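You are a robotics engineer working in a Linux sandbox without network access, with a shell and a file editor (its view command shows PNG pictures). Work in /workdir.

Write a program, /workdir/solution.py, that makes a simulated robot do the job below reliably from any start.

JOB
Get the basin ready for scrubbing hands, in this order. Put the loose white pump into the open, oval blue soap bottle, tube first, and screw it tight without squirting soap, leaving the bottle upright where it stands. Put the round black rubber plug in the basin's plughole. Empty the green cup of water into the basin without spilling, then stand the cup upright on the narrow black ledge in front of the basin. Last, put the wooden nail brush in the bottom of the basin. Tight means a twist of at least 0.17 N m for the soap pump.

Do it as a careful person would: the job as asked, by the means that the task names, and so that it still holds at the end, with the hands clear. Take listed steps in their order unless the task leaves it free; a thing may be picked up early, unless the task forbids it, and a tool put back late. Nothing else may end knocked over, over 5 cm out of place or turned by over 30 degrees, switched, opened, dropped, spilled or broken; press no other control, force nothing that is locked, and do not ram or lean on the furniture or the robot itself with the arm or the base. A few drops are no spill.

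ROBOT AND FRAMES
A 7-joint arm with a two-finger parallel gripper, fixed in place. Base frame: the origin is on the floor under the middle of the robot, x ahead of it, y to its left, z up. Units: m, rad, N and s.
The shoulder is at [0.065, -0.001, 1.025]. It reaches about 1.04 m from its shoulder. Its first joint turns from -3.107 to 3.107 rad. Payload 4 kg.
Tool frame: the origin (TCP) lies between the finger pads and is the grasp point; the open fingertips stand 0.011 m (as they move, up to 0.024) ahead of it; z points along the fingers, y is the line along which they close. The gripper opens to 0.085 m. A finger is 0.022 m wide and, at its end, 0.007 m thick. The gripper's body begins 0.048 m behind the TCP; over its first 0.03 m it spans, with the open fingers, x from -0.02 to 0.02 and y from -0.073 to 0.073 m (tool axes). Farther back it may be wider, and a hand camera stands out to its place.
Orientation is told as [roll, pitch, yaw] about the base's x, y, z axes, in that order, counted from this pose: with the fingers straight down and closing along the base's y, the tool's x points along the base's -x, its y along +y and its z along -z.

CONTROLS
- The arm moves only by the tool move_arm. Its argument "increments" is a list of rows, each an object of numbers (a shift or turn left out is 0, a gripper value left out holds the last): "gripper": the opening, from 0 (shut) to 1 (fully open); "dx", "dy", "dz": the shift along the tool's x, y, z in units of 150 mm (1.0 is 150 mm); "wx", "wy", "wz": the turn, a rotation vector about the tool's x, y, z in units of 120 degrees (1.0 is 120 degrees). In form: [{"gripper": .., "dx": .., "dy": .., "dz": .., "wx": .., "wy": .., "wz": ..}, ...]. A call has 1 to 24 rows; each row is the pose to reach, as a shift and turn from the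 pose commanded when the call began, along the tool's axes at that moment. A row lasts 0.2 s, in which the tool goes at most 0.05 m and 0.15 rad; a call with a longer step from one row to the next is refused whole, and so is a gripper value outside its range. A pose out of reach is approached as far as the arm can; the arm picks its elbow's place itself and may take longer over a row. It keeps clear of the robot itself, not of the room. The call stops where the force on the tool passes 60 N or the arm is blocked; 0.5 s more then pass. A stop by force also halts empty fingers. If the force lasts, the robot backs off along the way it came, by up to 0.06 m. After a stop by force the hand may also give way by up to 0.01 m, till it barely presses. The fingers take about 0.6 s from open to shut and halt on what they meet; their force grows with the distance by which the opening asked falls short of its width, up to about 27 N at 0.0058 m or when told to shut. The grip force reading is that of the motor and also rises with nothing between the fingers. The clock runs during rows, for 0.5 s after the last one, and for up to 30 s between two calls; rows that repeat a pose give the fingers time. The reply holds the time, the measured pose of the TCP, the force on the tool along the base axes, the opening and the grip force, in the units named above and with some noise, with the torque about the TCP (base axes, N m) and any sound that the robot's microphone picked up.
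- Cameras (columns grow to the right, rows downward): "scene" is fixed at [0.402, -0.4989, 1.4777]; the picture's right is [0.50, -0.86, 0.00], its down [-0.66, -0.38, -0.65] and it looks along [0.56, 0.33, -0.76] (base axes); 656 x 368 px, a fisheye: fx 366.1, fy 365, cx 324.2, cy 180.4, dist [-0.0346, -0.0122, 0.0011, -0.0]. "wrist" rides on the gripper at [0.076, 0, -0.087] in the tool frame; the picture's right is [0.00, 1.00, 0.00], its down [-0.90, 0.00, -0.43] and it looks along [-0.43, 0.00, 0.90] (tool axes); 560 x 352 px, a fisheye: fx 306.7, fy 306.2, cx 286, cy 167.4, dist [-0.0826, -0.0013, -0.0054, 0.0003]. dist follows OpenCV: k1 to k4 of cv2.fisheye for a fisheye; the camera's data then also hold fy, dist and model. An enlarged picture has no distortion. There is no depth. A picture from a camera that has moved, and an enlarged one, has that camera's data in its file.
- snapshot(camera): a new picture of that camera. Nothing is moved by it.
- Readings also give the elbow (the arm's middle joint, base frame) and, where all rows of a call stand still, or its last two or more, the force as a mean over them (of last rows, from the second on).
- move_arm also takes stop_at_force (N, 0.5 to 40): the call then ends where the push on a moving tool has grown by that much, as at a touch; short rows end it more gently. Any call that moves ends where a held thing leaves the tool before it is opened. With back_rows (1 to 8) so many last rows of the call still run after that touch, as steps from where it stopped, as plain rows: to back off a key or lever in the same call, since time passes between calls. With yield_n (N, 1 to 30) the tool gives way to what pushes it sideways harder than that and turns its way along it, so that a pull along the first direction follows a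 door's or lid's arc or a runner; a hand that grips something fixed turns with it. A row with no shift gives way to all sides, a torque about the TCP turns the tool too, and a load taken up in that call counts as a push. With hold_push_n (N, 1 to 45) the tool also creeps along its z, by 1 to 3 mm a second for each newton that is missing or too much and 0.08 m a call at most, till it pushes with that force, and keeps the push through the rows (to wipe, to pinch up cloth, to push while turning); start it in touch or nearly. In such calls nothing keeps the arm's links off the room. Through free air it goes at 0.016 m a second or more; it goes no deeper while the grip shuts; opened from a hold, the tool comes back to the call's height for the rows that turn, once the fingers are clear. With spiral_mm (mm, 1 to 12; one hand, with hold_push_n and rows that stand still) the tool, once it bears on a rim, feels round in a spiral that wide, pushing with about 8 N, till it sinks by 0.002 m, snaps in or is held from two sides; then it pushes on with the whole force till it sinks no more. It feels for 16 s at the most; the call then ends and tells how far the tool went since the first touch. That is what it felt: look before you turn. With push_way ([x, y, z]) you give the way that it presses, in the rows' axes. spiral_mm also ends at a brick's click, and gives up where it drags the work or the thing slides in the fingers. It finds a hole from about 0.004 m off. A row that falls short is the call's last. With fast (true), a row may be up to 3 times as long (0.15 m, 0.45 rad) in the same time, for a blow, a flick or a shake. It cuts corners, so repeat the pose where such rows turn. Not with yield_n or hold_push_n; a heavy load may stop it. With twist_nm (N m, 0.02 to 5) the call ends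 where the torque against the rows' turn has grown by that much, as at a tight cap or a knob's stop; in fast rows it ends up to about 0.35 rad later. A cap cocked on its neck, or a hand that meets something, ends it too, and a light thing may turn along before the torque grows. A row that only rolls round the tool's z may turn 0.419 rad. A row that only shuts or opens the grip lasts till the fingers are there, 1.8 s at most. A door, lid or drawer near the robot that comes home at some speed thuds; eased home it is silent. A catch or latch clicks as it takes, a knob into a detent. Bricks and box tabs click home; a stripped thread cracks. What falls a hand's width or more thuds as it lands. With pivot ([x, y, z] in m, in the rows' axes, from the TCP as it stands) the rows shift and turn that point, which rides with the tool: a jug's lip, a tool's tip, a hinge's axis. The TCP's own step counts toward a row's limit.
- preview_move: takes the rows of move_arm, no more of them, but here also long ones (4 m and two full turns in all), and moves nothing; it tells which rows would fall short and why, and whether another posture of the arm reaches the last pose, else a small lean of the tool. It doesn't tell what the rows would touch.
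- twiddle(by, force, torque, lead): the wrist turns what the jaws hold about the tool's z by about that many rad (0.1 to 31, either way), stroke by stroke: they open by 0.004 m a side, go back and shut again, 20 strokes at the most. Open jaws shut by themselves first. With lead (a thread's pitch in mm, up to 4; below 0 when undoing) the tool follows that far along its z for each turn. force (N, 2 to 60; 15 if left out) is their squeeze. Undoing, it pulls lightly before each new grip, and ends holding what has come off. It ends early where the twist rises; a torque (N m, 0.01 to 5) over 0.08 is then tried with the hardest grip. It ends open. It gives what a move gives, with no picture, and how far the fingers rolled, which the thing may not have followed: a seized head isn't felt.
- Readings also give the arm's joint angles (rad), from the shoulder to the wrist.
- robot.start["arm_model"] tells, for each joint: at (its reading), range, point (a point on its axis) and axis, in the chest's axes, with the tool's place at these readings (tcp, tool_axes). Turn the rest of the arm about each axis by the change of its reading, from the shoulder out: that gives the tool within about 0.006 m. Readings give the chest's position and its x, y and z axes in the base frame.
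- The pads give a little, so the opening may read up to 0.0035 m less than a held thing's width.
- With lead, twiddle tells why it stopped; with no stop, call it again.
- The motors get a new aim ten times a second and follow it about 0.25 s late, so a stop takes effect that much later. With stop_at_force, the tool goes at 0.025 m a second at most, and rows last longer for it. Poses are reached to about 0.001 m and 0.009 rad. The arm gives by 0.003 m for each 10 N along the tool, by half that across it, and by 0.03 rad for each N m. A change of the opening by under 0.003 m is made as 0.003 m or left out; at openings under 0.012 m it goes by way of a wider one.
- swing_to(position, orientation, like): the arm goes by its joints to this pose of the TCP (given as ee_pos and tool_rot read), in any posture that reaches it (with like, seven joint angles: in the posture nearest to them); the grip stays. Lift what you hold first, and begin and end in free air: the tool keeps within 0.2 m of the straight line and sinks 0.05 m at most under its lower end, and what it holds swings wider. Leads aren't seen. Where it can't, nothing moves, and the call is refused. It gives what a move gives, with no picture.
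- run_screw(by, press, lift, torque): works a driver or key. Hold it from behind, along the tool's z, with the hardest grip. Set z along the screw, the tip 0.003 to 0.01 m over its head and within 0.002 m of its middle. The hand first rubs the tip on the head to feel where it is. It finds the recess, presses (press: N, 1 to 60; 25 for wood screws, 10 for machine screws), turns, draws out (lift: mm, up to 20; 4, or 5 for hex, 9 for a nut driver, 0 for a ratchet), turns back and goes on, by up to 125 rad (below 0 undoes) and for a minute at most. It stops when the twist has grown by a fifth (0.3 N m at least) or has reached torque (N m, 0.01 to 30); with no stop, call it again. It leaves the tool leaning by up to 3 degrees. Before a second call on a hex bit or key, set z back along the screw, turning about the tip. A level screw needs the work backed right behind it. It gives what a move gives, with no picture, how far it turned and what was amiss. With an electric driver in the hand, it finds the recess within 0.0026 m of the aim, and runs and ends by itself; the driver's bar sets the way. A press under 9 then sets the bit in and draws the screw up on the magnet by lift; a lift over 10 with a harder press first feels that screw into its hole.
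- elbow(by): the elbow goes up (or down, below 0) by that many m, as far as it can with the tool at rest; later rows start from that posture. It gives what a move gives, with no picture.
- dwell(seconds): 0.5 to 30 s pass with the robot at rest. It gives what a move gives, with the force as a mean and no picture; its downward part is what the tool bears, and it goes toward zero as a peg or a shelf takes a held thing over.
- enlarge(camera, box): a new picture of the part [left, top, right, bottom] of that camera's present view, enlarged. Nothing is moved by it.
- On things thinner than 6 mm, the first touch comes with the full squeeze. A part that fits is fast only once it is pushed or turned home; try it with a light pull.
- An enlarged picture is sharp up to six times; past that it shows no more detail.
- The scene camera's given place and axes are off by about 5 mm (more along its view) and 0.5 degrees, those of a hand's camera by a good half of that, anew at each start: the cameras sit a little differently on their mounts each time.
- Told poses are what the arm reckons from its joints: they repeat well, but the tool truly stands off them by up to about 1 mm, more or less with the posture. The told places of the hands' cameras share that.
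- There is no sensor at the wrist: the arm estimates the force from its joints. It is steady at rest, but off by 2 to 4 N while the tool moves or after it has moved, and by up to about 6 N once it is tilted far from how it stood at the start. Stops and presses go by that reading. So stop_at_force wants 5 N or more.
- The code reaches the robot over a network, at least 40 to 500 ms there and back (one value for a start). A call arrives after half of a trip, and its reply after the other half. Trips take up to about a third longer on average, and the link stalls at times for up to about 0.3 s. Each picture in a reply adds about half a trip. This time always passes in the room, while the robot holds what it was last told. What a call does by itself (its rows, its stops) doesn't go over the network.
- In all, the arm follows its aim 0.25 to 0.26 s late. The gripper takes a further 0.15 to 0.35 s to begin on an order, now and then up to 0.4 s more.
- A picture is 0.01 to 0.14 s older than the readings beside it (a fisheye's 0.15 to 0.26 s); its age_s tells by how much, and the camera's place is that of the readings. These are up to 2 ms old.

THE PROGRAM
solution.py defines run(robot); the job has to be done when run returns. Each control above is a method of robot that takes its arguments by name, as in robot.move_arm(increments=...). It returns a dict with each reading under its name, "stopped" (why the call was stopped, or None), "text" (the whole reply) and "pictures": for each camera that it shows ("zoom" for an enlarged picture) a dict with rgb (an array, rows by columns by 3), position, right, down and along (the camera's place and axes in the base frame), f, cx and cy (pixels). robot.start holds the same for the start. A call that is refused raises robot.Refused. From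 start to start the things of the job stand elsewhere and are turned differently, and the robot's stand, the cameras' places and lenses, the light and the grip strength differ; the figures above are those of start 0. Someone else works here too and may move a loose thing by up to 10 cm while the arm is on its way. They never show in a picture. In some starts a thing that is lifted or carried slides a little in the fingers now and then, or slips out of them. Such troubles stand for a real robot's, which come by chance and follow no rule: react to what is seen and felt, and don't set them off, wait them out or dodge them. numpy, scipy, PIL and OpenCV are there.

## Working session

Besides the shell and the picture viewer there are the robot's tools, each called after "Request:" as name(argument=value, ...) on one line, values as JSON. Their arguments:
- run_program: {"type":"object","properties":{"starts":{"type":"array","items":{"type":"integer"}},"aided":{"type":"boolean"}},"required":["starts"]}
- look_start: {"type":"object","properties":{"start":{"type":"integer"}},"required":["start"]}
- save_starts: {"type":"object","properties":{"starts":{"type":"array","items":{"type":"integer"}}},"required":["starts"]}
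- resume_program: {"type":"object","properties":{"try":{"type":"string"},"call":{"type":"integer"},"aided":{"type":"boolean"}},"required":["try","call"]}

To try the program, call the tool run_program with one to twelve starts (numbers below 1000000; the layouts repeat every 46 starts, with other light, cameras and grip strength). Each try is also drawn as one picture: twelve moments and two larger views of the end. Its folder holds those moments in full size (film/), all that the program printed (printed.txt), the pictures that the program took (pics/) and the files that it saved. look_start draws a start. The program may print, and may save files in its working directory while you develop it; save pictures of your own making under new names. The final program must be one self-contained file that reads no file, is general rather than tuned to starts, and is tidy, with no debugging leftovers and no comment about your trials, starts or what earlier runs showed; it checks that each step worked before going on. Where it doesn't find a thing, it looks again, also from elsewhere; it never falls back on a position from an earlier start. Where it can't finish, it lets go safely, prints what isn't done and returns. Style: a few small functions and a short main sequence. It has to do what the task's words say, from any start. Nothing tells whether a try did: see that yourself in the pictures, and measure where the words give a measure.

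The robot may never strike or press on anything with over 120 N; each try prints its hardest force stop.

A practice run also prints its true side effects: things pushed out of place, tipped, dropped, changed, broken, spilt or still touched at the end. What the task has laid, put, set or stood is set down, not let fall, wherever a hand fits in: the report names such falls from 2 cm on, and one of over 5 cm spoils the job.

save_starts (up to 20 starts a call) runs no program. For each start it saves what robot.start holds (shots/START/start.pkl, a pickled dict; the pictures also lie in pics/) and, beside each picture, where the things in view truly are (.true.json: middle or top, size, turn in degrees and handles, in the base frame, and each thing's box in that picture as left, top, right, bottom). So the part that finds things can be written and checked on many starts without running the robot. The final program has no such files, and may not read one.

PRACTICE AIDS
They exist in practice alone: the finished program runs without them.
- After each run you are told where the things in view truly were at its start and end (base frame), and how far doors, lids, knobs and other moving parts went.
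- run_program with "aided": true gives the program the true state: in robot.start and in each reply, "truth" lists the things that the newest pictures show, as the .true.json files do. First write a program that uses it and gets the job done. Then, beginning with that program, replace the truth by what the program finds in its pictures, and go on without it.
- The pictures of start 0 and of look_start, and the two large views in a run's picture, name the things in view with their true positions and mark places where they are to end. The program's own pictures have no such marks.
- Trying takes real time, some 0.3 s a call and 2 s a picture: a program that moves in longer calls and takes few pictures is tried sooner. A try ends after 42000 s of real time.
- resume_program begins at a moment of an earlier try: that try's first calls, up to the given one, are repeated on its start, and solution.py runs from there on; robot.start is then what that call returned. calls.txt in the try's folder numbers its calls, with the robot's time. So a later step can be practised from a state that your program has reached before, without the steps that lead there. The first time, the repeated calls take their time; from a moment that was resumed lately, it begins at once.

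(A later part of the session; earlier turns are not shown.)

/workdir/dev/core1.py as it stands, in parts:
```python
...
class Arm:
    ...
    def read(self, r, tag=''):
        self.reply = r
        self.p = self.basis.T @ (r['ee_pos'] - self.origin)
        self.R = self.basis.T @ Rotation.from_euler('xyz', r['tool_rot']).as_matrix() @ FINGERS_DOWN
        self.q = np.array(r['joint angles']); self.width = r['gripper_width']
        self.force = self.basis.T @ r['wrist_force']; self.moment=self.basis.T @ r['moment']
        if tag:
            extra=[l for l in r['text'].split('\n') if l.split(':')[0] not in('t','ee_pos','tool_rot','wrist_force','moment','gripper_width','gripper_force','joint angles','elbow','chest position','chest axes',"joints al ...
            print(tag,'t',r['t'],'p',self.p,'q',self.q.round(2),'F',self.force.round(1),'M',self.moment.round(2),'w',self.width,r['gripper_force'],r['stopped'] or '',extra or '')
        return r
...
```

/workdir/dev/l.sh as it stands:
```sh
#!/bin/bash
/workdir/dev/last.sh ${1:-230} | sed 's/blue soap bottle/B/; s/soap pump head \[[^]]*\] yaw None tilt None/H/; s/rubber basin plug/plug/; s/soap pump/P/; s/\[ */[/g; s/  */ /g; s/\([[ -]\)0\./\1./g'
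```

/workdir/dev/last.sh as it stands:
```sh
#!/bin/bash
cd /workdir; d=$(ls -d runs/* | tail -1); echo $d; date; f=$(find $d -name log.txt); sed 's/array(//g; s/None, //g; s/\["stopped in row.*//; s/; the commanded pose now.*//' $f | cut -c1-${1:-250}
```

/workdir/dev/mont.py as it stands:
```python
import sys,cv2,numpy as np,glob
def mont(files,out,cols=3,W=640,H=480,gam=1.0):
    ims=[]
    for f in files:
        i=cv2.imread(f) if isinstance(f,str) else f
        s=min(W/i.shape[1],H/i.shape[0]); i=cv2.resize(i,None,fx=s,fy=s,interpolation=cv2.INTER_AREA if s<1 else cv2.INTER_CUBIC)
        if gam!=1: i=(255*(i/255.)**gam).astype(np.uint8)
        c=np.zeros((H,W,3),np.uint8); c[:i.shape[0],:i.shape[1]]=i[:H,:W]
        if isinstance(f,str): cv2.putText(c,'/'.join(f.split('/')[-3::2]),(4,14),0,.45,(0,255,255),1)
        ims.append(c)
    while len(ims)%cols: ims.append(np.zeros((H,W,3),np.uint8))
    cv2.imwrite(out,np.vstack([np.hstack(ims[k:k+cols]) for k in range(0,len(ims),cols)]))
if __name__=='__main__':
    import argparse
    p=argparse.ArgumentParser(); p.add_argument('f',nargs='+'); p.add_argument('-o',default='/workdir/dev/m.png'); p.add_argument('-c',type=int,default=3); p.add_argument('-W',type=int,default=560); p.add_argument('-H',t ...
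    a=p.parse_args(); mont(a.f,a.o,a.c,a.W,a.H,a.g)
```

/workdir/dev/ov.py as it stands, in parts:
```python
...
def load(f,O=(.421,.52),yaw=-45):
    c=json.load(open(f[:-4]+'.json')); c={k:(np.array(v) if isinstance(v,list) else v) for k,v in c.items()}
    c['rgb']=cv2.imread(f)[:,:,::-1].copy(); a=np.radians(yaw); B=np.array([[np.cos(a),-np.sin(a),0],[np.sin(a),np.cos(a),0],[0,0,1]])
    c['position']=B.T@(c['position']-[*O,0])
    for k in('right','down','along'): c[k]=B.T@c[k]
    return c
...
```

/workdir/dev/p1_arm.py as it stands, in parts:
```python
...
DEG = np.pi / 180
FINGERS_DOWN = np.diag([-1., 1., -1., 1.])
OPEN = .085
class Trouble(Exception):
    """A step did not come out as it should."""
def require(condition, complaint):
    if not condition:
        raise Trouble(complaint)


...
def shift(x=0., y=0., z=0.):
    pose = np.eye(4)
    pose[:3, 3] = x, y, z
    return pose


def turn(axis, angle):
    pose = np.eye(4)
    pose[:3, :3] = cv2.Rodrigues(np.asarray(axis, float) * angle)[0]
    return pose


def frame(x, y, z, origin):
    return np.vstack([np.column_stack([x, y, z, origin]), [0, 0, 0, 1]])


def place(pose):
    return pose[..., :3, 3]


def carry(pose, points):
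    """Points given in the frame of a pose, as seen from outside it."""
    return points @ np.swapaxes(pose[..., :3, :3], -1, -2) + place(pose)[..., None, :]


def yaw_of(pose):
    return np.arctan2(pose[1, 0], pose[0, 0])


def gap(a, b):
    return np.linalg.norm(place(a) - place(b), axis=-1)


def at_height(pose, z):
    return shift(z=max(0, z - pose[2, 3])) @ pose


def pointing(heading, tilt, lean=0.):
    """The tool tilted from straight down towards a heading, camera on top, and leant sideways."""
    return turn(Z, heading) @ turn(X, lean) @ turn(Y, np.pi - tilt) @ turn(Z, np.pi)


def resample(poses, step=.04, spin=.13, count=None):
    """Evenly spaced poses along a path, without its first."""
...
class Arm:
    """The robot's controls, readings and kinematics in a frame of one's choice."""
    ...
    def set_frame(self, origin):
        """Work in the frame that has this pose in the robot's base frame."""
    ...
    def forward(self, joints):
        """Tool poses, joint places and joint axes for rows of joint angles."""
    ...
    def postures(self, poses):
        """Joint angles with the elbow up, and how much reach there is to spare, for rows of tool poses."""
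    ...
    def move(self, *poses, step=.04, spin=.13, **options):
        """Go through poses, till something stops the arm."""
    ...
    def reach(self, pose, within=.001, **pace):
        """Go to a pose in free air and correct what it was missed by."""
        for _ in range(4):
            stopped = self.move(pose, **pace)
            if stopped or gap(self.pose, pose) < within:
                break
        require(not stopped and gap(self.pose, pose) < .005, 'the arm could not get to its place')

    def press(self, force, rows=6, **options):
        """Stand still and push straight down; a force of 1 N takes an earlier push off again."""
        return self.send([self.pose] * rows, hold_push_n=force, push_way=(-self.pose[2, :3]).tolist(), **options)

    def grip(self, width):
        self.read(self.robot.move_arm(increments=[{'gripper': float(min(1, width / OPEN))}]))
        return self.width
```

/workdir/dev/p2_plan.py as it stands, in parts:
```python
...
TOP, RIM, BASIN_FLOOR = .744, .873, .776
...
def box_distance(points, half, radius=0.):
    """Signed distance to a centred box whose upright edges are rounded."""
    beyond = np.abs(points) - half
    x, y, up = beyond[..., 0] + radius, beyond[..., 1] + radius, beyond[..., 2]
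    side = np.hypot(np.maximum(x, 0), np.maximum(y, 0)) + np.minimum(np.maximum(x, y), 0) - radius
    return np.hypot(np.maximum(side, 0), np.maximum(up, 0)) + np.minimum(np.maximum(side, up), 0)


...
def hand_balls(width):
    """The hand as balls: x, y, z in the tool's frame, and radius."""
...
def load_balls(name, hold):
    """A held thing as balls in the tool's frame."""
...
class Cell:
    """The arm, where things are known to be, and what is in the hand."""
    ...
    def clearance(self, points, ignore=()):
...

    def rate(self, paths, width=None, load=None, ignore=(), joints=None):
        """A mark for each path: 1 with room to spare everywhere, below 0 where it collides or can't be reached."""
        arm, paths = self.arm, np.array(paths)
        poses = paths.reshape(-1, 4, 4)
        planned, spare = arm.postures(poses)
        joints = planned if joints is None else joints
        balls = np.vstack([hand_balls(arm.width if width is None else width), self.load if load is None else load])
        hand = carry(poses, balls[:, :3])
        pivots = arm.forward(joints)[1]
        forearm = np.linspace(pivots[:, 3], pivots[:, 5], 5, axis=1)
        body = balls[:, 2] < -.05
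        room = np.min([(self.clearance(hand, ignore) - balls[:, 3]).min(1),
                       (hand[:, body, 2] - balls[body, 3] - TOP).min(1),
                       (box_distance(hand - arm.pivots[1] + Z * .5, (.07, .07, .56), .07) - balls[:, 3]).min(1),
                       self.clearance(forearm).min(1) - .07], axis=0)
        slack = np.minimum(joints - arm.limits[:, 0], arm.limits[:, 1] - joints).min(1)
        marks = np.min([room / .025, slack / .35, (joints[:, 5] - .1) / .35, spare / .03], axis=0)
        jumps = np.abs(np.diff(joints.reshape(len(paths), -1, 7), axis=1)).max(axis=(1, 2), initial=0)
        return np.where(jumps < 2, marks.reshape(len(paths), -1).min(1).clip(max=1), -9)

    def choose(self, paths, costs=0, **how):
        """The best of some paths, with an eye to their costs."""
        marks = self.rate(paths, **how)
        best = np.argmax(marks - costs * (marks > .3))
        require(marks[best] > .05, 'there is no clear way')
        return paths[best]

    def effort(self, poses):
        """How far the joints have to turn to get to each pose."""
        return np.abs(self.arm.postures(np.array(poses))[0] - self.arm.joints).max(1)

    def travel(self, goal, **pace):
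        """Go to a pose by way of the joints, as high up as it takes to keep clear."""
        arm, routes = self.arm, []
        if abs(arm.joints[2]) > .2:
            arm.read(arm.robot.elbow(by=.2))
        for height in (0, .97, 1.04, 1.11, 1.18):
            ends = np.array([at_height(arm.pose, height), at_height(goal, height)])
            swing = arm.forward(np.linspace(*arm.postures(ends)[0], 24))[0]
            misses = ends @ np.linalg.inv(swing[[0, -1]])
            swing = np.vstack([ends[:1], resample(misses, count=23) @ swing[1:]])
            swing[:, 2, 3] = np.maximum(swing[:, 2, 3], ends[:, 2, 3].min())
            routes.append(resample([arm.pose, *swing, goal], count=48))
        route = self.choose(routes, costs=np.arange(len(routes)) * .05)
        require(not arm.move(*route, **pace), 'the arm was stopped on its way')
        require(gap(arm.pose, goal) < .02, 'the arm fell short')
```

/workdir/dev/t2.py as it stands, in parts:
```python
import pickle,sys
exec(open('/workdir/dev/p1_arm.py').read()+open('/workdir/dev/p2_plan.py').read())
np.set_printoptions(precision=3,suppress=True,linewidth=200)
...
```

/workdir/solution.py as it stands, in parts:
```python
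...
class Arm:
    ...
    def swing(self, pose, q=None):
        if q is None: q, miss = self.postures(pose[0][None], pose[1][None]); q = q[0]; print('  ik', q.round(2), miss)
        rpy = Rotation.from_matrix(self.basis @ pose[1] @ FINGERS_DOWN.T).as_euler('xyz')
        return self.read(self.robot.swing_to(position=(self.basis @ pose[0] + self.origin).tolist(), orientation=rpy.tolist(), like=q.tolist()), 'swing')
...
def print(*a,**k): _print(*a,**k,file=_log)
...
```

```bash
cd /workdir/dev && python3 - <<'E'
s=open('p2_plan.py').read()
i=s.index("    def travel(self")
s=s[:i]+'''    def travel(self, goal):
        """Go to a pose: straight if that is clear, else by way of the joints and as high up as it takes."""
        arm = self.arm
        if abs(arm.joints[2]) > .4 or self.rate([resample([arm.pose, goal], count=16)])[0] < .6:
            routes = []
            for height in (0, .97, 1.04, 1.11, 1.18):
                up, over = at_height(arm.pose, height), at_height(goal, height)
                joints = np.linspace(arm.joints, arm.postures(over[None])[0][0], 24)
                poses = arm.forward(joints)[0]
                poses[:, 2, 3] += np.linspace(up[2, 3] - arm.pose[2, 3], 0, 24)
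                routes.append((self.rate([poses], joints=joints, loose=True)[0] - height / 4, up, over, joints[-1]))
            _, up, over, joints = max(routes, key=lambda route: route[0])
            if gap(up, arm.pose) > .005:
                arm.reach(up, within=.005)
            arm.swing(over, joints)
        if gap(arm.pose, goal) > .005 or not np.allclose(arm.pose[:3, :3], goal[:3, :3], atol=.03):
            arm.reach(goal, within=.005)
'''
s=s.replace("ignore=(), joints=None):","ignore=(), joints=None, loose=False):")
s=s.replace("marks = np.min([room / .025, slack / .35, (joints[:, 5] - .1) / .35, spare / .03], axis=0)",
"marks = np.min([room / .025, slack / .35, (joints[:, 5] - .1) / .35, spare / .03], axis=0)\n        marks = room / .05 if loose else marks")
open('p2_plan.py','w').write(s)
s=open('p1_arm.py').read()
s=s.replace('''    def press(self''','''    def swing(self, pose, joints):
        goal = np.linalg.inv(self.base) @ pose
        angles = Rotation.from_matrix((goal @ FINGERS_DOWN)[:3, :3]).as_euler('xyz')
        reply = self.robot.swing_to(position=place(goal).tolist(), orientation=angles.tolist(), like=joints.tolist())
        require(not self.read(reply), 'the arm was stopped on its way')

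    def press(self''')
open('p1_arm.py','w').write(s)
E
cat > p4_task.py <<'E'


# ---------------------------------------------------------------- taking and putting

def approach(grasp, back=.06, up=.06):
    """The way in to a grasp: from above and behind it."""
    before = grasp @ shift(z=-back)
    return [shift(z=up) @ before, shift(z=up / 2) @ before, before, grasp @ shift(z=-back / 2), grasp]


def plan_grasp(cell, name, grasps, costs, opening, uses):
    """The way in to the best grasp (given in the thing's frame) with which the thing can also be used."""
    paths = np.array([approach(cell.things[name] @ grasp) for grasp in grasps])
    marks = cell.rate(paths, width=opening, ignore=[name])
    best, best_mark = None, -np.inf
    for i in np.argsort(costs - marks)[:24]:
        if marks[i] > .05 and marks[i] - costs[i] > best_mark:
            hold = np.linalg.inv(grasps[i])
            mark = min(marks[i], *(cell.rate(use(hold), width=opening, ignore=[name]).max() for use in uses))
            if mark > .05 and mark - costs[i] > best_mark:
                best, best_mark = i, mark - costs[i]
    require(best is not None, f'there is no way to take the {name}')
    return grasps[best]


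def take(cell, name, grasps, costs, opening, widths, uses):
    """Grip a thing where it is seen to be; gives its pose in the tool's frame."""
    arm = cell.arm
    for _ in range(4):
        planned = cell.things[name]
        grasp = plan_grasp(cell, name, grasps(planned), costs, opening, uses)
        cell.travel(approach(planned @ grasp)[0])
        locate(cell, name)
        if np.abs(cell.things[name] - planned)[:3].max(0) @ [.05, 0, 0, 1] < .012:
            break
    path = approach(cell.things[name] @ grasp)
    arm.grip(opening)
    arm.reach(path[2])
    arm.reach(path[-1], step=.015)
    require(widths[0] < arm.grip(0) < widths[1], f'the {name} is not between the fingers')
    hold = np.linalg.inv(arm.pose) @ cell.things.pop(name)
    cell.load = load_balls(name, hold)
    return hold


def let_go(cell, opening, back=.06, up=.06):
    cell.arm.grip(opening)
    cell.load = cell.load[:0]
    cell.arm.move(*approach(cell.arm.pose, back, up)[::-1], step=.025)


def headings(step):
    return np.arange(0, 360, step) * DEG


# ---------------------------------------------------------------- the pump

NECK = .122
COLLAR = shift(-.0345, 0, .0145)


def pump_paths(cell, hold):
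    """Ways down into the bottle's neck, each ending with the collar on the rim."""
    neck = shift(*place(cell.things['bottle']) + Z * (NECK + .009))
    ends = [neck @ turn(Z, heading) @ turn(Y, 90 * DEG) @ np.linalg.inv(hold @ COLLAR) for heading in headings(10)]
    return np.array([[shift(z=z) @ end for z in (.125, .06, 0)] for end in ends])


def insert_pump(cell):
    arm = cell.arm
    options = [(tilt, flip) for tilt in (40, 30, 50, 20, 10) for flip in (0, 180)]
    grasps = np.array([COLLAR @ pointing(0, tilt * DEG) @ turn(Z, flip * DEG) @ shift(z=-.0145) for tilt, flip in options])
    costs = np.array([abs(tilt - 40) / 60 + flip / 600 for tilt, flip in options])
    hold = take(cell, 'pump', lambda _: grasps, costs, .05, (.024, .032), [lambda hold: pump_paths(cell, hold)])
    arm.move(shift(z=.03) @ arm.pose, step=.01)
    arm.move(shift(z=.2) @ arm.pose)
    paths = pump_paths(cell, hold)
    path = cell.choose(paths, costs=cell.effort(paths[:, 0]) / 30, load=cell.load[:0])
    cell.travel(path[0])
    arm.reach(path[0])
    arm.reach(shift(z=.004) @ path[-1], within=.0004, step=.015)
    arm.press(6, rows=3, spiral_mm=3)
    require(arm.pose[2, 3] < path[-1][2, 3] - .005, 'the collar has not gone over the neck')
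    let_go(cell, .05)


def grip_head(cell):
    """Stand the fingertips on the collar, with the pads on the sides of the pump's head."""
    arm, spout = cell.arm, cell.things['spout']
    grasps = np.array([spout @ shift(z=.157) @ pointing(side, 0) for side in (0, np.pi)])
    roll = arm.postures(grasps)[0][:, 6]
    grasp = grasps[np.argmax(np.where(roll < 2.6, roll, -9))]
    cell.travel(shift(z=.06) @ grasp)
    arm.grip(.045)
    arm.reach(grasp, within=.0006, step=.02)
    width = arm.grip(0)
    require(.017 < width < .025, "the pump's head is not between the fingers")
    arm.grip(width + .0035)
    arm.press(10)
    arm.press(PRESS)
    arm.grip(0)


PRESS = 34


def roll(arm, angle, **options):
    arm.move(arm.pose @ turn(Z, angle), spin=.14, **options)


def tighten_pump(cell):
    """Turn the pump, pressing the bottle down, till the bottle slips round with it; then set the bottle straight."""
    arm, home = cell.arm, yaw_of(cell.things['bottle'])
    for _ in range(6):
        locate(cell, 'spout')
        grip_head(cell)
        slipped = 0
        while arm.joints[6] > -1.5 and slipped < 45 * DEG:
            before = yaw_of(cell.things['bottle'])
            roll(arm, 60 * DEG, hold_push_n=PRESS)
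            locate(cell, 'bottle')
            slipped += (before - yaw_of(cell.things['bottle']) + 60 * DEG) % np.pi - 60 * DEG
        arm.press(1)
        roll(arm, -((home - yaw_of(cell.things['bottle']) + 45 * DEG) % np.pi - 45 * DEG))
        cell.things['spout'] = shift(*arm.pose[:2, 3], TOP) @ turn(Z, yaw_of(arm.pose))
        let_go(cell, .045, up=0)
        locate(cell, 'bottle')
        if slipped >= 45 * DEG:
            return
    raise Trouble('the pump does not come tight')


# ---------------------------------------------------------------- the plug

def plug_paths(cell, hold):
    ends = [cell.things['plughole'] @ turn(Z, heading) @ np.linalg.inv(hold) for heading in headings(15)]
    return np.array([[shift(z=.15) @ end @ shift(z=-.02), shift(z=.08) @ end, shift(z=.008) @ end] for end in ends])


def put_plug(cell):
    arm = cell.arm
    options = [(heading, tilt) for heading in headings(15) for tilt in np.array([0, 12, 24]) * DEG]
    grasps = np.array([shift(z=.012) @ pointing(heading, tilt) @ shift(-.011 * np.sign(tilt), 0, -.024) for heading, tilt in options])
    costs = np.array([tilt + .2 * abs(np.sin(heading)) for heading, tilt in options])
    hold = take(cell, 'plug', lambda _: grasps, costs, .04, (.008, .026), [lambda hold: plug_paths(cell, hold)])
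    arm.move(shift(z=.2) @ arm.pose)
    paths = plug_paths(cell, hold)
    path = cell.choose(paths, costs=cell.effort(paths[:, 0]) / 30, load=cell.load[:0])
    cell.travel(path[0])
    arm.move(*path[1:], step=.025)
    arm.reach(path[-1])
    for force in (5, 10, 20, 30, 40, 1):
        arm.press(force)
        peek(cell)
    let_go(cell, .04, back=0, up=.1)
    cell.things['plug'] = cell.things['plughole']
    peek(cell)


# ---------------------------------------------------------------- the cup

CUP_RADIUS, CUP_HEIGHT, CARRY = .037, .1, .16


def pour_paths(hold, start):
    """Ways from a pose to the basin, with the cup upright, and on to tip it about its lip."""
    paths, costs = [], []
    facing = np.arctan2(hold[2, 1], hold[2, 0])
    for heading in headings(30):
        for way in np.array([-60, -30, 0, 30, 60]) * DEG:
            for height in (.92, .96):
                lip = np.linalg.inv(hold @ turn(Z, facing + way) @ shift(CUP_RADIUS, 0, CUP_HEIGHT))
                spot = shift(.03, -.03, height) @ turn(Z, heading)
                tipping = [spot @ turn(Y, tilt) @ lip for tilt in np.linspace(0, 120 * DEG, 7)]
                over = shift(z=start[2, 3] - tipping[0][2, 3]) @ tipping[0]
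                paths.append([*resample([start, over], count=5), *tipping])
                costs.append((height - .92) * 4)
    return np.array(paths), np.array(costs)


def ledge_paths(hold):
    spots = [shift(x, -.245, TOP) @ turn(Z, heading) for x in (.11, .14, .17, .2) for heading in headings(15)]
    return np.array([[shift(z=CARRY) @ end, shift(z=.08) @ end, *approach(end)] for end in spots @ np.linalg.inv(hold)])


def empty_cup(cell):
    arm = cell.arm
    options = [(heading, tilt) for heading in headings(15) for tilt in np.array([45, 55, 65]) * DEG]
    grasps = np.array([shift(z=.072) @ pointing(heading, tilt) @ shift(z=-.008) for heading, tilt in options])
    costs = np.array([abs(tilt - 55 * DEG) for _, tilt in options])
    lifted = lambda hold: shift(z=CARRY) @ cell.things['cup'] @ np.linalg.inv(hold)
    hold = take(cell, 'cup', lambda _: grasps, costs, OPEN, (.055, .076), [lambda hold: pour_paths(hold, lifted(hold))[0], ledge_paths])
    arm.move(shift(z=CARRY) @ arm.pose, step=.02)
    peek(cell)
    path = cell.choose(*pour_paths(hold, arm.pose))
    arm.move(*path[:6], step=.02, spin=.07)
    peek(cell)
    for pose in path[6:]:
        arm.move(pose, spin=.04)
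        peek(cell)
    arm.robot.dwell(seconds=2)
    arm.move(*path[4:][::-1])
    paths = ledge_paths(hold)
    path = cell.choose(paths, costs=cell.effort(paths[:, 0]) / 30, load=cell.load[:0])
    cell.travel(path[0])
    arm.reach(shift(z=.008) @ path[-1], step=.025)
    peek(cell)
    arm.press(4)
    arm.press(1, rows=3)
    cell.things['cup'] = arm.pose @ hold
    let_go(cell, OPEN)
    peek(cell)


# ---------------------------------------------------------------- the brush

def brush_paths(hold):
    spots = [shift(x, y, BASIN_FLOOR) @ turn(Z, yaw + side) for x, y, yaw in
             [(-.07, -.01, 90 * DEG), (.075, -.01, 90 * DEG), (-.07, -.02, 120 * DEG), (.075, -.02, 60 * DEG)] for side in (0, np.pi)]
    return np.array([[shift(z=.15) @ end, shift(z=.08) @ end, shift(z=.01) @ end] for end in spots @ np.linalg.inv(hold)])


def put_brush(cell):
    arm = cell.arm
    options = [(side, tilt * DEG, lean * DEG) for side in (0, np.pi) for tilt in (0, 15, -15, 30, 45) for lean in (0, 12, -12, 24, -24)]
    grasps = np.array([shift(z=.014) @ pointing(*option) @ shift(z=-.014) for option in options])
    costs = np.array([abs(tilt) / 3 + abs(lean) for _, tilt, lean in options])
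    hold = take(cell, 'brush', lambda _: grasps, costs, .055, (.03, .045), [brush_paths])
    arm.move(shift(z=.2) @ arm.pose)
    peek(cell)
    paths = brush_paths(hold)
    path = cell.choose(paths, costs=cell.effort(paths[:, 0]) / 30, load=cell.load[:0])
    cell.travel(path[0])
    arm.reach(path[-1], step=.025)
    arm.press(4)
    arm.press(1, rows=3)
    let_go(cell, .055, back=0, up=.15)
    peek(cell)
E
cat > shim.py <<'E'


# ---- dev shim
import traceback
np.set_printoptions(precision=4,suppress=True,linewidth=250)
_log=open('log.txt','w',buffering=1)
def log(*a): print(*a,file=_log)
TRUE={}
NAMES={'blue soap bottle':'bottle','soap pump':'pump','rubber basin plug':'plug','plastic cup':'cup','nail brush':'brush','plughole':'plughole','white basin':'basin','soap pump head':'head'}
def note(r):
    tr=r.get('truth') or []
    if isinstance(tr,dict): tr=tr.get('things',[])
    for t in tr:
        if t['name'] in NAMES: TRUE[NAMES[t['name']]]=dict(t,t=r.get('t'))
_read=Arm.read
SKIP=('t','ee_pos','tool_rot','wrist_force','moment','gripper_width','gripper_force','joint angles','elbow','chest position','chest axes',"joints allow a turn about the tool's z of",'mean force','truth')
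def read(self,r):
    out=_read(self,r); import sys; f=sys._getframe(1); names=[]
    while f and f.f_code.co_name!='run' and len(names)<5: names.append(f.f_code.co_name); f=f.f_back
    extra=[l[:110] for l in r.get('text','').split('\n') if l.split(':')[0] not in SKIP and l]
    log('<'.join(n for n in names if n not in('send',))[:40],r['t'],place(self.pose),'q',self.joints.round(1),'F',self.force.round(0),'w',self.width,r['gripper_force'],extra or '')
    return out
Arm.read=read
def true_pose(cell,name):
    t=TRUE['pump' if name=='spout' else name]; P=cell.arm.base@shift(*t.get('centre',t.get('top')))@turn(Z,t.get('yaw',0)*DEG)
    if name=='spout': P=P@turn(Z,-90*DEG)
    if name=='pump':
        h=place(cell.arm.base@shift(*TRUE['head']['centre']))-place(P); a=yaw_of(P)+np.pi/2
        if np.cos(a)*h[0]+np.sin(a)*h[1]>0: a+=np.pi
        P=shift(*place(P))@turn(Z,a)@shift(-.0125)
    if name!='plughole': P[2,3]=TOP
    return P
def tell(cell,t0):
    log('   T',' | '.join('%s %s %s/%s %s'%(n,place(cell.arm.base@shift(*t.get('centre',t.get('top')))),t.get('yaw'),t.get('tilt'),{k:v for k,v in t.items() if k not in('name','t','centre','top','yaw','tilt','size','box','handles')} or '') for n,t in TRUE.items() if t['t']==t0 and n in SHOW))
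SHOW=['bottle','pump']
def peek(cell):
    r=cell.arm.robot.snapshot(camera='wrist'); note(r); tell(cell,r.get('t'))
E
cat > aid.py <<'E'
def locate(cell,name):
    peek(cell); cell.things[name]=true_pose(cell,name)
def run(robot):
    cell=Cell(robot); note(robot.start); b=TRUE['basin']
    cell.arm.set_frame(shift(*b['centre'][:2])@turn(Z,b['yaw']*DEG))
    try:
        P=[shift(.17,-.27,1.13)@pointing(h,10*DEG) for h in headings(30)]
        cell.travel(cell.choose(np.array(P)[:,None],costs=np.abs(headings(30)-np.pi/2)/10)[0]); peek(cell); note(robot.snapshot(camera='scene'))
        for n in('bottle','pump','plug','cup','brush','plughole'): cell.things[n]=true_pose(cell,n)
        for step in STEPS:
            log('=====',step.__name__); SHOW[:]={'put_plug':['plug'],'empty_cup':['cup'],'put_brush':['brush']}.get(step.__name__,['bottle','pump']); step(cell)
    except Exception: log(traceback.format_exc()); print('FAILED',traceback.format_exc()[-200:])
STEPS=[put_plug,empty_cup,put_brush]
E
cat > b.sh <<'E'
#!/bin/bash
cd /workdir/dev; cat p1_arm.py p2_plan.py p4_task.py shim.py "$@" > ../solution.py; python3 -m pyflakes ../solution.py 2>/dev/null | head
E
chmod +x b.sh; ./b.sh aid.py
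```

```text
(no output)
```

Request:
run_program(starts=[1], aided=true)

```text
start 1: the program ran to its end; ended at 16 s after 9 calls; force stops 0; side effects: none; picture: runs/021_start1/film.png
truly, at the start (base frame, m): blue soap bottle middle [0.254, 0.334, 0.805], turned -51.0 degrees; rubber basin plug middle [0.39, 0.233, 0.763], turned -177.0 degrees; plughole top [0.419, 0.514, 0.772], turned -45.0 degrees; plastic cup middle [0.598, -0.011, 0.794], turned 35.0 degrees; white basin middle [0.421, 0.52, 0.808], turned -45.0 degrees; basin ledge top [0.249, 0.348, 0.744], turned -45.0 degrees; nail brush middle [0.153, 0.439, 0.761], turned -49.0 degrees; basin top [0.421, 0.52, 0.78], turned -45.0 degrees; soap pump head middle [0.328, 0.243, 0.755], slid to -0.0 (shut 0.0, open 0.011); soap pump middle [0.3, 0.32, 0.758], turned 26.0 degrees
truly, at the end (base frame, m): blue soap bottle middle [0.254, 0.334, 0.805], turned -51.0 degrees; rubber basin plug middle [0.419, 0.287, 0.763], turned -171.0 degrees; plastic cup middle [0.598, -0.011, 0.794], turned 35.0 degrees; white basin middle [0.421, 0.52, 0.808], turned -45.0 degrees; basin ledge top [0.249, 0.348, 0.744], turned -45.0 degrees; nail brush middle [0.153, 0.439, 0.761], turned -49.0 degrees; soap pump head middle [0.328, 0.243, 0.755], slid to -0.0 (shut 0.0, open 0.011); soap pump middle [0.3, 0.32, 0.758], turned 26.0 degrees; bar of soap middle [0.764, 0.007, 0.759], turned -35.0 degrees
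truly, parts that move: soap pump head slides from 0 (shut) to 11 (open) mm: -0 at the start, -0 to -0 on the way, -0 at the end; tap knob turns from 0 (shut) to 90 (open) degrees: 0 at the start, 0 to 0 on the way, 0 at the end; spare pump head slides from 0 (shut) to 11 (open) mm: -0 at the start, -0 to -0 on the way, -0 at the end
FAILED ^^^^^^^^^^^^^^^^^^^^^^^^^^^^^^^^^^^^^^^^^^^^^^^^^^^^^^^^^^^^^^^^^^^^^^^^
  File "solution.py", line 23, in require
    raise Trouble(complaint)
<run_path>.Trouble: the plug is not between the fingers
```

```bash
cd /workdir && dev/l.sh 220
```

```text
runs/021_start1
Fri Jan 1 11:58:55 UTC 2027
set_frame<__init__<__init__ .0 [.4003 .1506 1.1228] q [-.3 .3 -1. 1.4 .2 1.6 2.5] F [. . .] w .0853 .1 
set_frame .0 [.2466 -.2758 1.1228] q [-.3 .3 -1. 1.4 .2 1.6 2.5] F [. . .] w .0853 .1 
swing<travel 7.4 [.1698 -.2698 1.1296] q [.2 -. -.4 1.6 -. 1.4 .2] F [. 1. -.] w .0853 .1 
 T bottle [.0134 -.2496 .805 ] -51.0/0 {'foot_top_z': [.744, .866]} | pump [.0559 -.227 .758 ] 26.0/90 {'foot_top_z': [.74, .775]}
===== put_plug
move<reach<travel<take 10.9 [.2077 -.2295 .8961] q [. .5 -.5 1.9 -. .9 1.7] F [1. -. -.] w .0853 .1 
 T plug [.181 -.2249 .763 ] -177.0/0 {'foot_top_z': [.744, .782]}
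grip<take<put_plug 12.6 [.2078 -.2295 .8961] q [. .5 -.5 1.9 -. .9 1.7] F [. 1. -.] w .0403 .1 
move<reach<take<put_plug 13.7 [.2082 -.2307 .8356] q [.1 .6 -.4 1.9 . .7 1.7] F [. . .] w .0403 .0 
move<reach<take<put_plug 15.1 [.197 -.2281 .7777] q [.1 .7 -.4 2. .1 .5 1.6] F [. 1. 1.] w .0403 .0 
grip<take<put_plug 16.4 [.197 -.2284 .7775] q [.1 .7 -.4 2. .1 .5 1.6] F [. 1. 1.] w .0 19.1 
Traceback (most recent call last):
 File "solution.py", line 595, in run
 log('=====',step.__name__); SHOW[:]={'put_plug':['plug'],'empty_cup':['cup'],'put_brush':['brush']}.get(step.__name__,['bottle','pump']); step(cell)
 ~~~~^^^^^^
 File "solution.py", line 454, in put_plug
 hold = take(cell, 'plug', lambda _: grasps, costs, .04, (.008, .026), [lambda hold: plug_paths(cell, hold)])
 File "solution.py", line 349, in take
 require(widths[0] < arm.grip(0) < widths[1], f'the {name} is not between the fingers')
 ~~~~~~~^^^^^^^^^^^^^^^^^^^^^^^^^^^^^^^^^^^^^^^^^^^^^^^^^^^^^^^^^^^^^^^^^^^^^^^^^^^^^^^
 File "solution.py", line 23, in require
 raise Trouble(complaint)
<run_path>.Trouble: the plug is not between the fingers
```

```bash
cd /workdir/dev && python3 - <<'E'
s=open('p4_task.py').read()
i=s.index("def take(cell"); j=s.index("def let_go")
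s=s[:i]+'''def close_in(cell, name, grasp, opening):
    """Move in to a grasp, looking on the way; tells whether the thing stayed where it was."""
    arm, planned = cell.arm, cell.things[name]
    cell.travel(approach(planned @ grasp)[0])
    arm.grip(opening)
    for stage in (2, 3, 4):
        locate(cell, name)
        if np.abs(cell.things[name] - planned)[:3].max(0) @ [.05, 0, 0, 1] > .012:
            return False
        if arm.move(approach(cell.things[name] @ grasp)[stage], step=.025, stop_at_force=12):
            return False
    return True


def take(cell, name, grasps, costs, opening, widths, uses):
    """Grip a thing where it is seen to be; gives its pose in the tool's frame."""
    arm = cell.arm
    for _ in range(5):
        grasp = plan_grasp(cell, name, grasps, costs, opening, uses)
        if close_in(cell, name, grasp, opening) and widths[0] < arm.grip(0) < widths[1]:
            hold = np.linalg.inv(arm.pose) @ cell.things.pop(name)
            cell.load = load_balls(name, hold)
            return hold
        let_go(cell, opening, up=.03)
        locate(cell, name)
    raise Trouble(f'the {name} cannot be gripped')


'''+s[j:]
s=s.replace("lambda _: grasps","grasps").replace("np.array([0, 12, 24]) * DEG","np.array([0, 12, 24, 36, 48]) * DEG")
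s=s.replace("    arm.move(shift(z=.2) @ arm.pose)\n    paths = plug","    arm.move(*approach(arm.pose, up=.14)[::-1])\n    paths = plug")
s=s.replace("    arm.move(shift(z=.2) @ arm.pose)\n    peek","    arm.move(shift(z=.005) @ arm.pose, *approach(arm.pose, up=.14)[2::-1])\n    peek")
open('p4_task.py','w').write(s)
E
./b.sh aid.py
```

```text
(no output)
```

Request:
run_program(starts=[1], aided=true)

```text
start 1: the program ran to its end; ended at 66 s after 47 calls; force stops 1, the hardest at 60 N; side effects: none; picture: runs/022_start1/film.png
truly, at the start (base frame, m): blue soap bottle middle [0.254, 0.334, 0.805], turned -51.0 degrees; rubber basin plug middle [0.39, 0.233, 0.763], turned -177.0 degrees; plughole top [0.419, 0.514, 0.772], turned -45.0 degrees; plastic cup middle [0.598, -0.011, 0.794], turned 35.0 degrees; white basin middle [0.421, 0.52, 0.808], turned -45.0 degrees; basin ledge top [0.249, 0.348, 0.744], turned -45.0 degrees; nail brush middle [0.153, 0.439, 0.761], turned -49.0 degrees; basin top [0.421, 0.52, 0.78], turned -45.0 degrees; soap pump head middle [0.328, 0.243, 0.755], slid to -0.0 (shut 0.0, open 0.011); soap pump middle [0.3, 0.32, 0.758], turned 26.0 degrees
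truly, at the end (base frame, m): blue soap bottle middle [0.254, 0.334, 0.805], turned -51.0 degrees; rubber basin plug middle [0.419, 0.515, 0.792], turned 124.0 degrees; plughole top [0.419, 0.514, 0.772], turned -45.0 degrees; plastic cup middle [0.598, -0.011, 0.794], turned 35.0 degrees; white basin middle [0.421, 0.52, 0.808], turned -45.0 degrees; basin ledge top [0.249, 0.348, 0.744], turned -45.0 degrees; nail brush middle [0.153, 0.439, 0.761], turned -49.0 degrees; basin top [0.421, 0.52, 0.78], turned -45.0 degrees; tap knob middle [0.497, 0.59, 1.034], turned to 0.0 degrees (shut 0.0, open 90.0); white hand towel middle [0.509, 0.715, 1.495], its own corners [[0.428, 0.795, 1.236], [0.593, 0.635, 1.239], [0.595, 0.635, 1.368], [0.429, 0.796, 1.371]], 3% lying open
truly, parts that move: soap pump head slides from 0 (shut) to 11 (open) mm: -0 at the start, -0 to -0 on the way, -0 at the end; tap knob turns from 0 (shut) to 90 (open) degrees: 0 at the start, 0 to 0 on the way, 0 at the end; spare pump head slides from 0 (shut) to 11 (open) mm: -0 at the start, -0 to -0 on the way, -0 at the end
FAILED ^^^^^^^^^^^^^^^^^^^^^^^^^^^^^^^^^^^^^^^^^^^^^^^^^^^^^^^^^^^^^^^^^^^^^^^^^
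  File "solution.py", line 23, in require
    raise Trouble(complaint)
<run_path>.Trouble: the arm could not get to its place
```

```bash
cd /workdir && dev/l.sh 200 | sed "s/{'foot_top_z': \([^}]*\)}/\1/g" | tail -n +7
```

```text
===== put_plug
move<reach<travel<close_in 10.8 [.207 -.2292 .8963] q [.1 .5 -.5 1.8 -. .9 1.7] F [-. 1. 1.] w .0853 .1 
grip<close_in<take<put_plug 12.4 [.2073 -.2295 .8965] q [. .5 -.5 1.9 -. .9 1.7] F [-. -. .] w .0403 .0 
 T plug [.181 -.2249 .763 ] -177.0/0 [.744, .782]
move<close_in<take<put_plug 15.7 [.209 -.2314 .8354] q [.1 .6 -.4 1.9 . .7 1.7] F [. 1. .] w .0403 .1 
 T plug [.181 -.2249 .763 ] -177.0/0 [.744, .782]
move<close_in<take<put_plug 17.8 [.2029 -.2292 .8068] q [.1 .6 -.4 2. .1 .6 1.6] F [1. . 1.] w .0403 .1 
 T plug [.181 -.2249 .763 ] -177.0/0 [.744, .782]
move<close_in<take<put_plug 19.9 [.1962 -.228 .7774] q [.1 .7 -.4 2. .1 .5 1.6] F [-. 1. 1.] w .0403 .1 
grip<take<put_plug 21.6 [.1965 -.2273 .7787] q [.2 .7 -.4 2. .1 .6 1.6] F [1. . 1.] w .0 19.0 ['stops so far: 1, the hardest at 60 N', 'stopped in row 1: the force on the tool passe
grip<let_go<take<put_plug 23.1 [.1965 -.2275 .7784] q [.2 .7 -.4 2. .1 .6 1.6] F [1. . 2.] w .0399 .0 ['stops so far: 1, the hardest at 60 N']
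move<let_go<take<put_plug 24.5 [.208 -.2303 .8683] q [.1 .5 -.5 1.9 . .8 1.6] F [1. 2. .] w .0399 .2 ['stops so far: 1, the hardest at 60 N']
 T plug [.1697 -.2291 .763 ] 170.0/0 [.744, .782]
swing<travel<close_in<take<put_plug 26.7 [.1973 -.2338 .8957] q [.4 .4 -. 1.9 -.2 .9 1.9] F [-. . -.] w .0399 .0 ['stops so far: 1, the hardest at 60 N']
grip<close_in<take<put_plug 27.6 [.1974 -.2338 .8956] q [.4 .4 -. 1.9 -.2 .9 1.9] F [-. . -.] w .0399 .0 ['stops so far: 1, the hardest at 60 N']
 T plug [.1697 -.2291 .763 ] 170.0/0 [.744, .782]
move<close_in<take<put_plug 30.9 [.1977 -.2342 .8357] q [.4 .5 -.1 2. -.3 .7 2. ] F [. -. .] w .0399 .0 ['stops so far: 1, the hardest at 60 N']
 T plug [.1697 -.2291 .763 ] 170.0/0 [.744, .782]
move<close_in<take<put_plug 33.0 [.191 -.2327 .8074] q [.4 .6 -.1 2. -.3 .6 2. ] F [1. . 1.] w .0399 .1 ['stops so far: 1, the hardest at 60 N']
 T plug [.1697 -.2291 .763 ] 170.0/0 [.744, .782]
move<close_in<take<put_plug 35.1 [.1855 -.2319 .7764] q [.4 .7 -.1 2. -.3 .5 2. ] F [1. -. 1.] w .0399 .0 ['stops so far: 1, the hardest at 60 N']
grip<take<put_plug 36.6 [.1891 -.23 .7816] q [.4 .7 -.1 2. -.3 .6 2. ] F [5. 1. 11.] w .0105 26.8 ['stops so far: 1, the hardest at 60 N']
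move<put_plug 38.6 [.1981 -.2339 .9757] q [.4 .3 -. 1.7 -.2 1.1 1.9] F [. . -.] w .004 22.9 ['stops so far: 1, the hardest at 60 N']
move<reach<travel<put_plug 40.9 [.0264 -.0092 .979 ] q [.8 .8 -. 1. -.2 1.3 1.3] F [-. 1. .] w .004 23.4 ['stops so far: 1, the hardest at 60 N']
move<put_plug 42.9 [.0221 -.008 .8178] q [.8 .9 -. 1.2 -.2 1. 1.4] F [. 1. 2.] w .004 22.5 ['stops so far: 1, the hardest at 60 N']
move<reach<put_plug 43.8 [.0223 -.008 .818 ] q [.8 .9 -. 1.2 -.2 1. 1.4] F [. 1. 1.] w .004 23.1 ['stops so far: 1, the hardest at 60 N']
press<put_plug 45.8 [.0223 -.0081 .8114] q [.8 .9 -. 1.2 -.2 1. 1.4] F [-. . 1.] w .004 22.5 ['stops so far: 1, the hardest at 60 N']
 T plug [.0007 -.0021 .795 ] 121.0/5 [.774, .816]
press<put_plug 47.9 [.023 -.0083 .8104] q [.8 .9 -. 1.2 -.2 .9 1.4] F [2. -4. 10.] w .004 23.1 ['stops so far: 1, the hardest at 60 N']
 T plug [.0014 -.0028 .794 ] 122.0/6 [.773, .816]
press<put_plug 50.0 [.0228 -.009 .8093] q [.8 .9 -.1 1.2 -.2 .9 1.4] F [3. -9. 20.] w .004 23.3 ['stops so far: 1, the hardest at 60 N']
 T plug [.0014 -.0028 .794 ] 122.0/8 [.771, .817]
press<put_plug 52.0 [.0235 -.0096 .8064] q [.8 .9 -.1 1.2 -.2 .9 1.4] F [4. -17. 31.] w .004 22.9 ['stops so far: 1, the hardest at 60 N']
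 T plug [.0014 -.0028 .793 ] 122.0/10 [.769, .817]
press<put_plug 54.1 [.0237 -.0098 .8059] q [.8 .9 -.1 1.3 -.2 .9 1.4] F [5. -21. 40.] w .004 23.0 ['stops so far: 1, the hardest at 60 N']
 T plug [.0014 -.0042 .793 ] 122.0/11 [.768, .818]
press<put_plug 56.2 [.0226 -.0078 .8077] q [.8 .9 -.1 1.2 -.2 .9 1.4] F [2. -1. 1.] w .004 23.1 ['stops so far: 1, the hardest at 60 N']
 T plug [.0007 -.0021 .794 ] 122.0/8 [.771, .817]
grip<let_go<put_plug 57.7 [.0215 -.0076 .8075] q [.8 .9 -.1 1.2 -.2 .9 1.4] F [2. . .] w .0399 .1 ['stops so far: 1, the hardest at 60 N']
move<let_go<put_plug 59.4 [.0223 -.0081 .9077] q [.8 .8 -.1 1.1 -.2 1.2 1.3] F [. . 1.] w .0399 .1 ['stops so far: 1, the hardest at 60 N']
 T plug [.0021 -.0049 .792 ] 124.0/17 [.765, .82]
===== empty_cup
move<reach<travel<close_in 63.1 [.0224 -.0073 1.1468] q [.8 .9 -.1 .1 -.2 2.1 1.1] F [1. 1. .] w .0399 .2 ['out of reach, approached as far as the arm can: row 7 (row 7: joint 6 at it
move<reach<travel<close_in 64.0 [.0224 -.0074 1.1479] q [.8 .9 -.1 .1 -.2 2.1 1.1] F [-. 1. -.] w .0399 .0 ['out of reach, approached as far as the arm can: row 1 (row 1: joint 6 at
move<reach<travel<close_in 64.9 [.0222 -.0085 1.1487] q [.8 .9 -.1 .1 -.2 2.1 1.1] F [. 1. -.] w .0399 .1 ['out of reach, approached as far as the arm can: row 1 (row 1: joint 6 at
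move<reach<travel<close_in 65.7 [.0223 -.0088 1.1496] q [.8 .9 -.1 .1 -.2 2.1 1.1] F [1. 1. -.] w .0399 .0 ['out of reach, approached as far as the arm can: row 1 (row 1: joint 6 at
Traceback (most recent call last):
 File "solution.py", line 603, in run
 log('=====',step.__name__); SHOW[:]={'put_plug':['plug'],'empty_cup':['cup'],'put_brush':['brush']}.get(step.__name__,['bottle','pump']); step(cell)
 ~~~~^^^^^^
 File "solution.py", line 509, in empty_cup
 hold = take(cell, 'cup', grasps, costs, OPEN, (.055, .076), [lambda hold: pour_paths(hold, lifted(hold))[0], ledge_paths])
 File "solution.py", line 354, in take
 if close_in(cell, name, grasp, opening) and widths[0] < arm.grip(0) < widths[1]:
 ~~~~~~~~^^^^^^^^^^^^^^^^^^^^^^^^^^^^
 File "solution.py", line 338, in close_in
 cell.travel(approach(planned @ grasp)[0])
 ~~~~~~~~~~~^^^^^^^^^^^^^^^^^^^^^^^^^^^^^^
 File "solution.py", line 306, in travel
 arm.reach(up, within=.005)
 ~~~~~~~~~^^^^^^^^^^^^^^^^^
 File "solution.py", line 163, in reach
 require(not stopped and gap(self.pose, pose) < .005, 'the arm could not get to its place')
 ~~~~~~~^^^^^^^^^^^^^^^^^^^^^^^^^^^^^^^^^^^^^^^^^^^^^^^^^^^^^^^^^^^^^^^^^^^^^^^^^^^^^^^^^^^
 File "solution.py", line 23, in require
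 raise Trouble(complaint)
<run_path>.Trouble: the arm could not get to its place
```

```bash
cd /workdir && ls runs/022_start1/pics/*.png | tr '\n' ' ' | sed 's/runs.022_start1.pics.//g'; grep -l . /dev/null; python3 dev/mont.py $(ls runs/022_start1/pics/*wrist.png | sed -n '3p;4p;5p;10p;14p;16p') -c 3 -g .6 -W 560 -H 352; grep '"name": "rubber' -A12 shots/1/pics/000_wrist.true.json | tr -d ' \n' | cut -c1-300; python3 -c "
import json
for t in json.load(open('/workdir/shots/1/pics/000_wrist.true.json'))['things']: print({k:v for k,v in t.items() if k in('name','size','handles')})"
```

```text
000_scene.png 000_wrist.png 003_wrist.png 004_scene.png 007_wrist.png 010_wrist.png 012_wrist.png 018_wrist.png 022_wrist.png 024_wrist.png 027_wrist.png 037_wrist.png 039_wrist.png 042_wrist.png 044_wrist.png 046_wrist.png 049_wrist.png 052_wrist.png {"time_s":0.0,"things":[{"name":"bluesoapbottle","centre":[0.254,0.334,0.805],"size":[0.082,0.058,0.122],"yaw":-51.0,"tilt":0,"foot_top_z":[0.744,0.866],"box":[376,-30,451,29]},{"name":"rubberbasinplug","centre":[0.39,0.233,0.763],"size":[0.047,0.047,0.038],"yaw":-177.0,"tilt":0,"foot_top_z":[0.744,
{'name': 'blue soap bottle', 'size': [0.082, 0.058, 0.122]}
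{'name': 'rubber basin plug', 'size': [0.047, 0.047, 0.038]}
{'name': 'plughole', 'size': [0.052, 0.052]}
{'name': 'plastic cup', 'size': [0.074, 0.072, 0.1]}
{'name': 'white basin', 'size': [0.474, 0.35, 0.129]}
{'name': 'basin ledge', 'size': [0.5, 0.11]}
{'name': 'nail brush', 'size': [0.095, 0.036, 0.034]}
{'name': 'basin', 'size': [0.24, 0.16]}
{'name': 'soap pump head', 'handles': [[0.339, 0.241, 0.758]]}
{'name': 'soap pump', 'size': [0.029, 0.029, 0.124]}
```

View /workdir/dev/m.png

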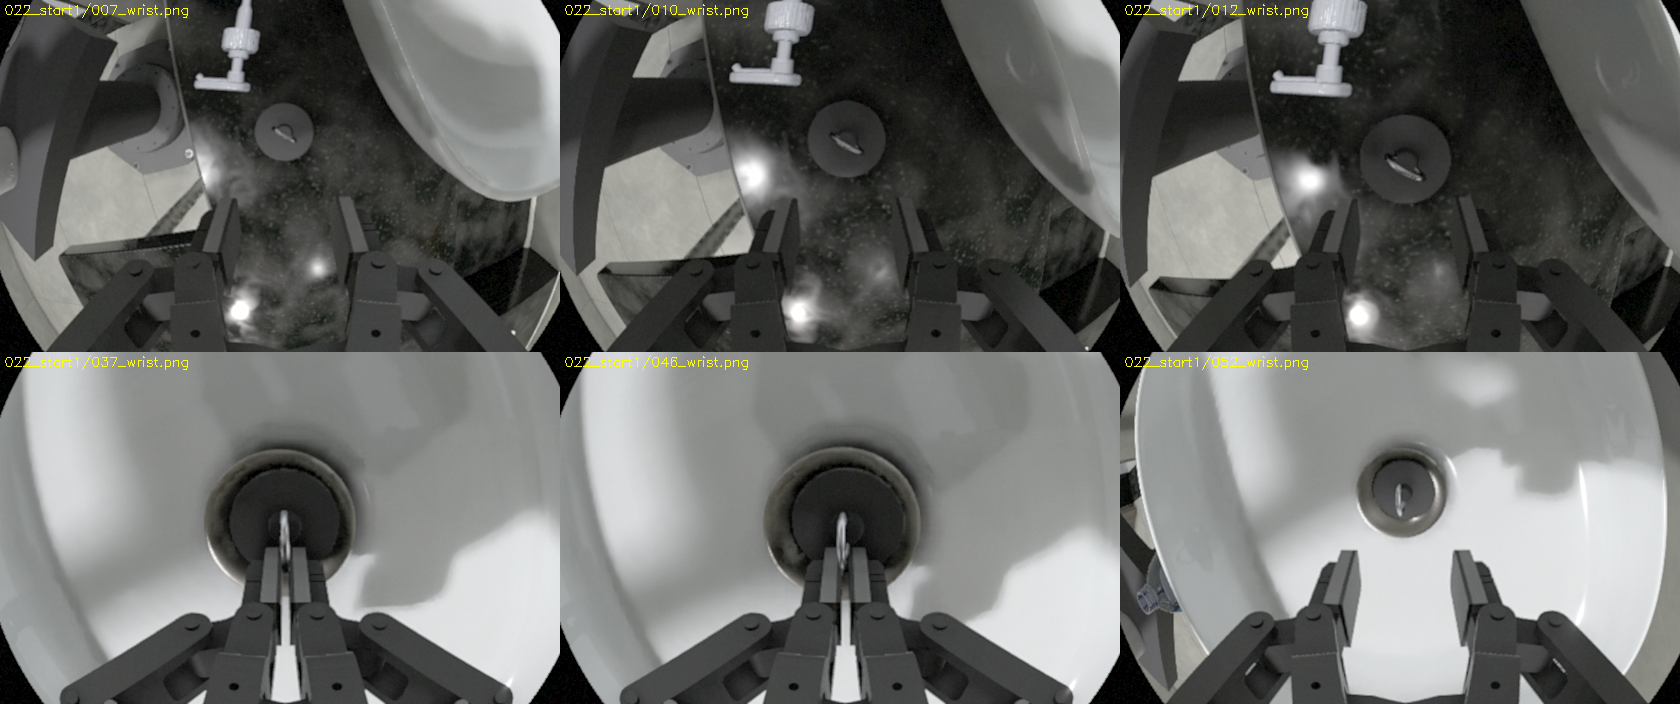

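```bash
cd /workdir/dev && python3 - <<'E'
s=open('p4_task.py').read()
s=s.replace("shift(z=.012) @ pointing(heading, tilt) @ shift(-.011 * np.sign(tilt), 0, -.024)","shift(z=.0135 + .011 * np.sin(tilt)) @ pointing(heading, tilt) @ shift(.008 * np.sin(tilt), 0, -.024)")
s=s.replace("shift(z=.0135 + .011 * np.sin(tilt)) @ pointing(heading, tilt) @ shift(.008 * np.sin(tilt), 0, -.024)","shift(z=.0135 + .011 * np.sin(tilt)) @ pointing(heading, tilt) @ shift(0, 0, -.024)")
s=s.replace("shift(z=.0135 + .011 * np.sin(tilt)) @ pointing(heading, tilt) @ shift(0, 0, -.024)","shift(.006 * np.sin(tilt) * np.cos(heading), .006 * np.sin(tilt) * np.sin(heading), .0135 + .011 * np.sin(tilt)) @ pointing(heading, tilt) @ shift(0, 0, -.024)")
open('p4_task.py','w').write(s)
s=open('p2_plan.py').read()
i=s.index("            routes = []"); j=s.index("            if gap(up")
s=s[:i]+'''            routes = []
            for height in (0, .97, 1.04, 1.11, 1.18):
                up, over = at_height(arm.pose, height), at_height(goal, height)
                (now, raised, last), spare = arm.postures(np.array([arm.pose, up, over]))
                joints = np.linspace(arm.joints + raised - now, last, 24)
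                room = min(self.room(arm.forward(joints)[0], joints)[2:].min(), .05)
                within = (np.abs([raised, last]) < arm.limits[:, 1]).all() and spare[1:].min() > 0
                routes.append((room - height / 100 - (height > 0 and not within), up, over, last))
            _, up, over, joints = max(routes, key=lambda route: route[0])
'''+s[j:]
i=s.index("    def rate(self"); j=s.index("        slack =")
s=s[:i]+'''    def room(self, poses, joints, width=None, load=None, ignore=()):
        """How far hand, load and forearm are from everything else, for rows of poses."""
        arm = self.arm
        balls = np.vstack([hand_balls(arm.width if width is None else width), self.load if load is None else load])
        hand, radii, body = carry(poses, balls[:, :3]), balls[:, 3], balls[:, 2] < -.05
        pivots = arm.forward(joints)[1]
        return np.min([(self.clearance(hand, ignore) - radii).min(1),
                       (hand[..., 2] - radii - TOP)[:, body].min(1),
                       (box_distance(hand - arm.pivots[1] + Z * .5, (.07, .07, .56), .07) - radii).min(1),
                       self.clearance(np.linspace(pivots[:, 3], pivots[:, 5], 5)).min(0) - .07], axis=0)

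    def rate(self, paths, **how):
        """A mark for each path: 1 with room to spare everywhere, below 0 where it collides or can't be reached."""
        arm, poses = self.arm, np.reshape(paths, (-1, 4, 4))
        joints, spare = arm.postures(poses)
        room = self.room(poses, joints, **how)
'''+s[j:]
s=s.replace("        marks = room / .05 if loose else marks\n","")
open('p2_plan.py','w').write(s)
s=open('shim.py').read()
s=s.replace("'truth')]","'truth')]").replace("'mean force','truth')","'mean force','truth','stops so far')").replace("'t','centre','top','yaw','tilt','size','box','handles')","'t','centre','top','yaw','tilt','size','box','handles','foot_top_z')")
s=s.replace("if n not in('send',))[:40]","if n not in('send','move'))[:22]").replace("print('FAILED',traceback.format_exc()[-200:])","print('FAILED')")
open('shim.py','w').write(s)
s=open('aid.py').read()
s=s.replace("except Exception: log(traceback.format_exc()); print('FAILED',traceback.format_exc()[-200:])","except Exception as e: log('FAILED',repr(e),[(f.name,f.lineno) for f in traceback.extract_tb(e.__traceback__)]); print('FAILED',repr(e))")
open('aid.py','w').write(s)
E
./b.sh aid.py
```

```text
(no output)
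```

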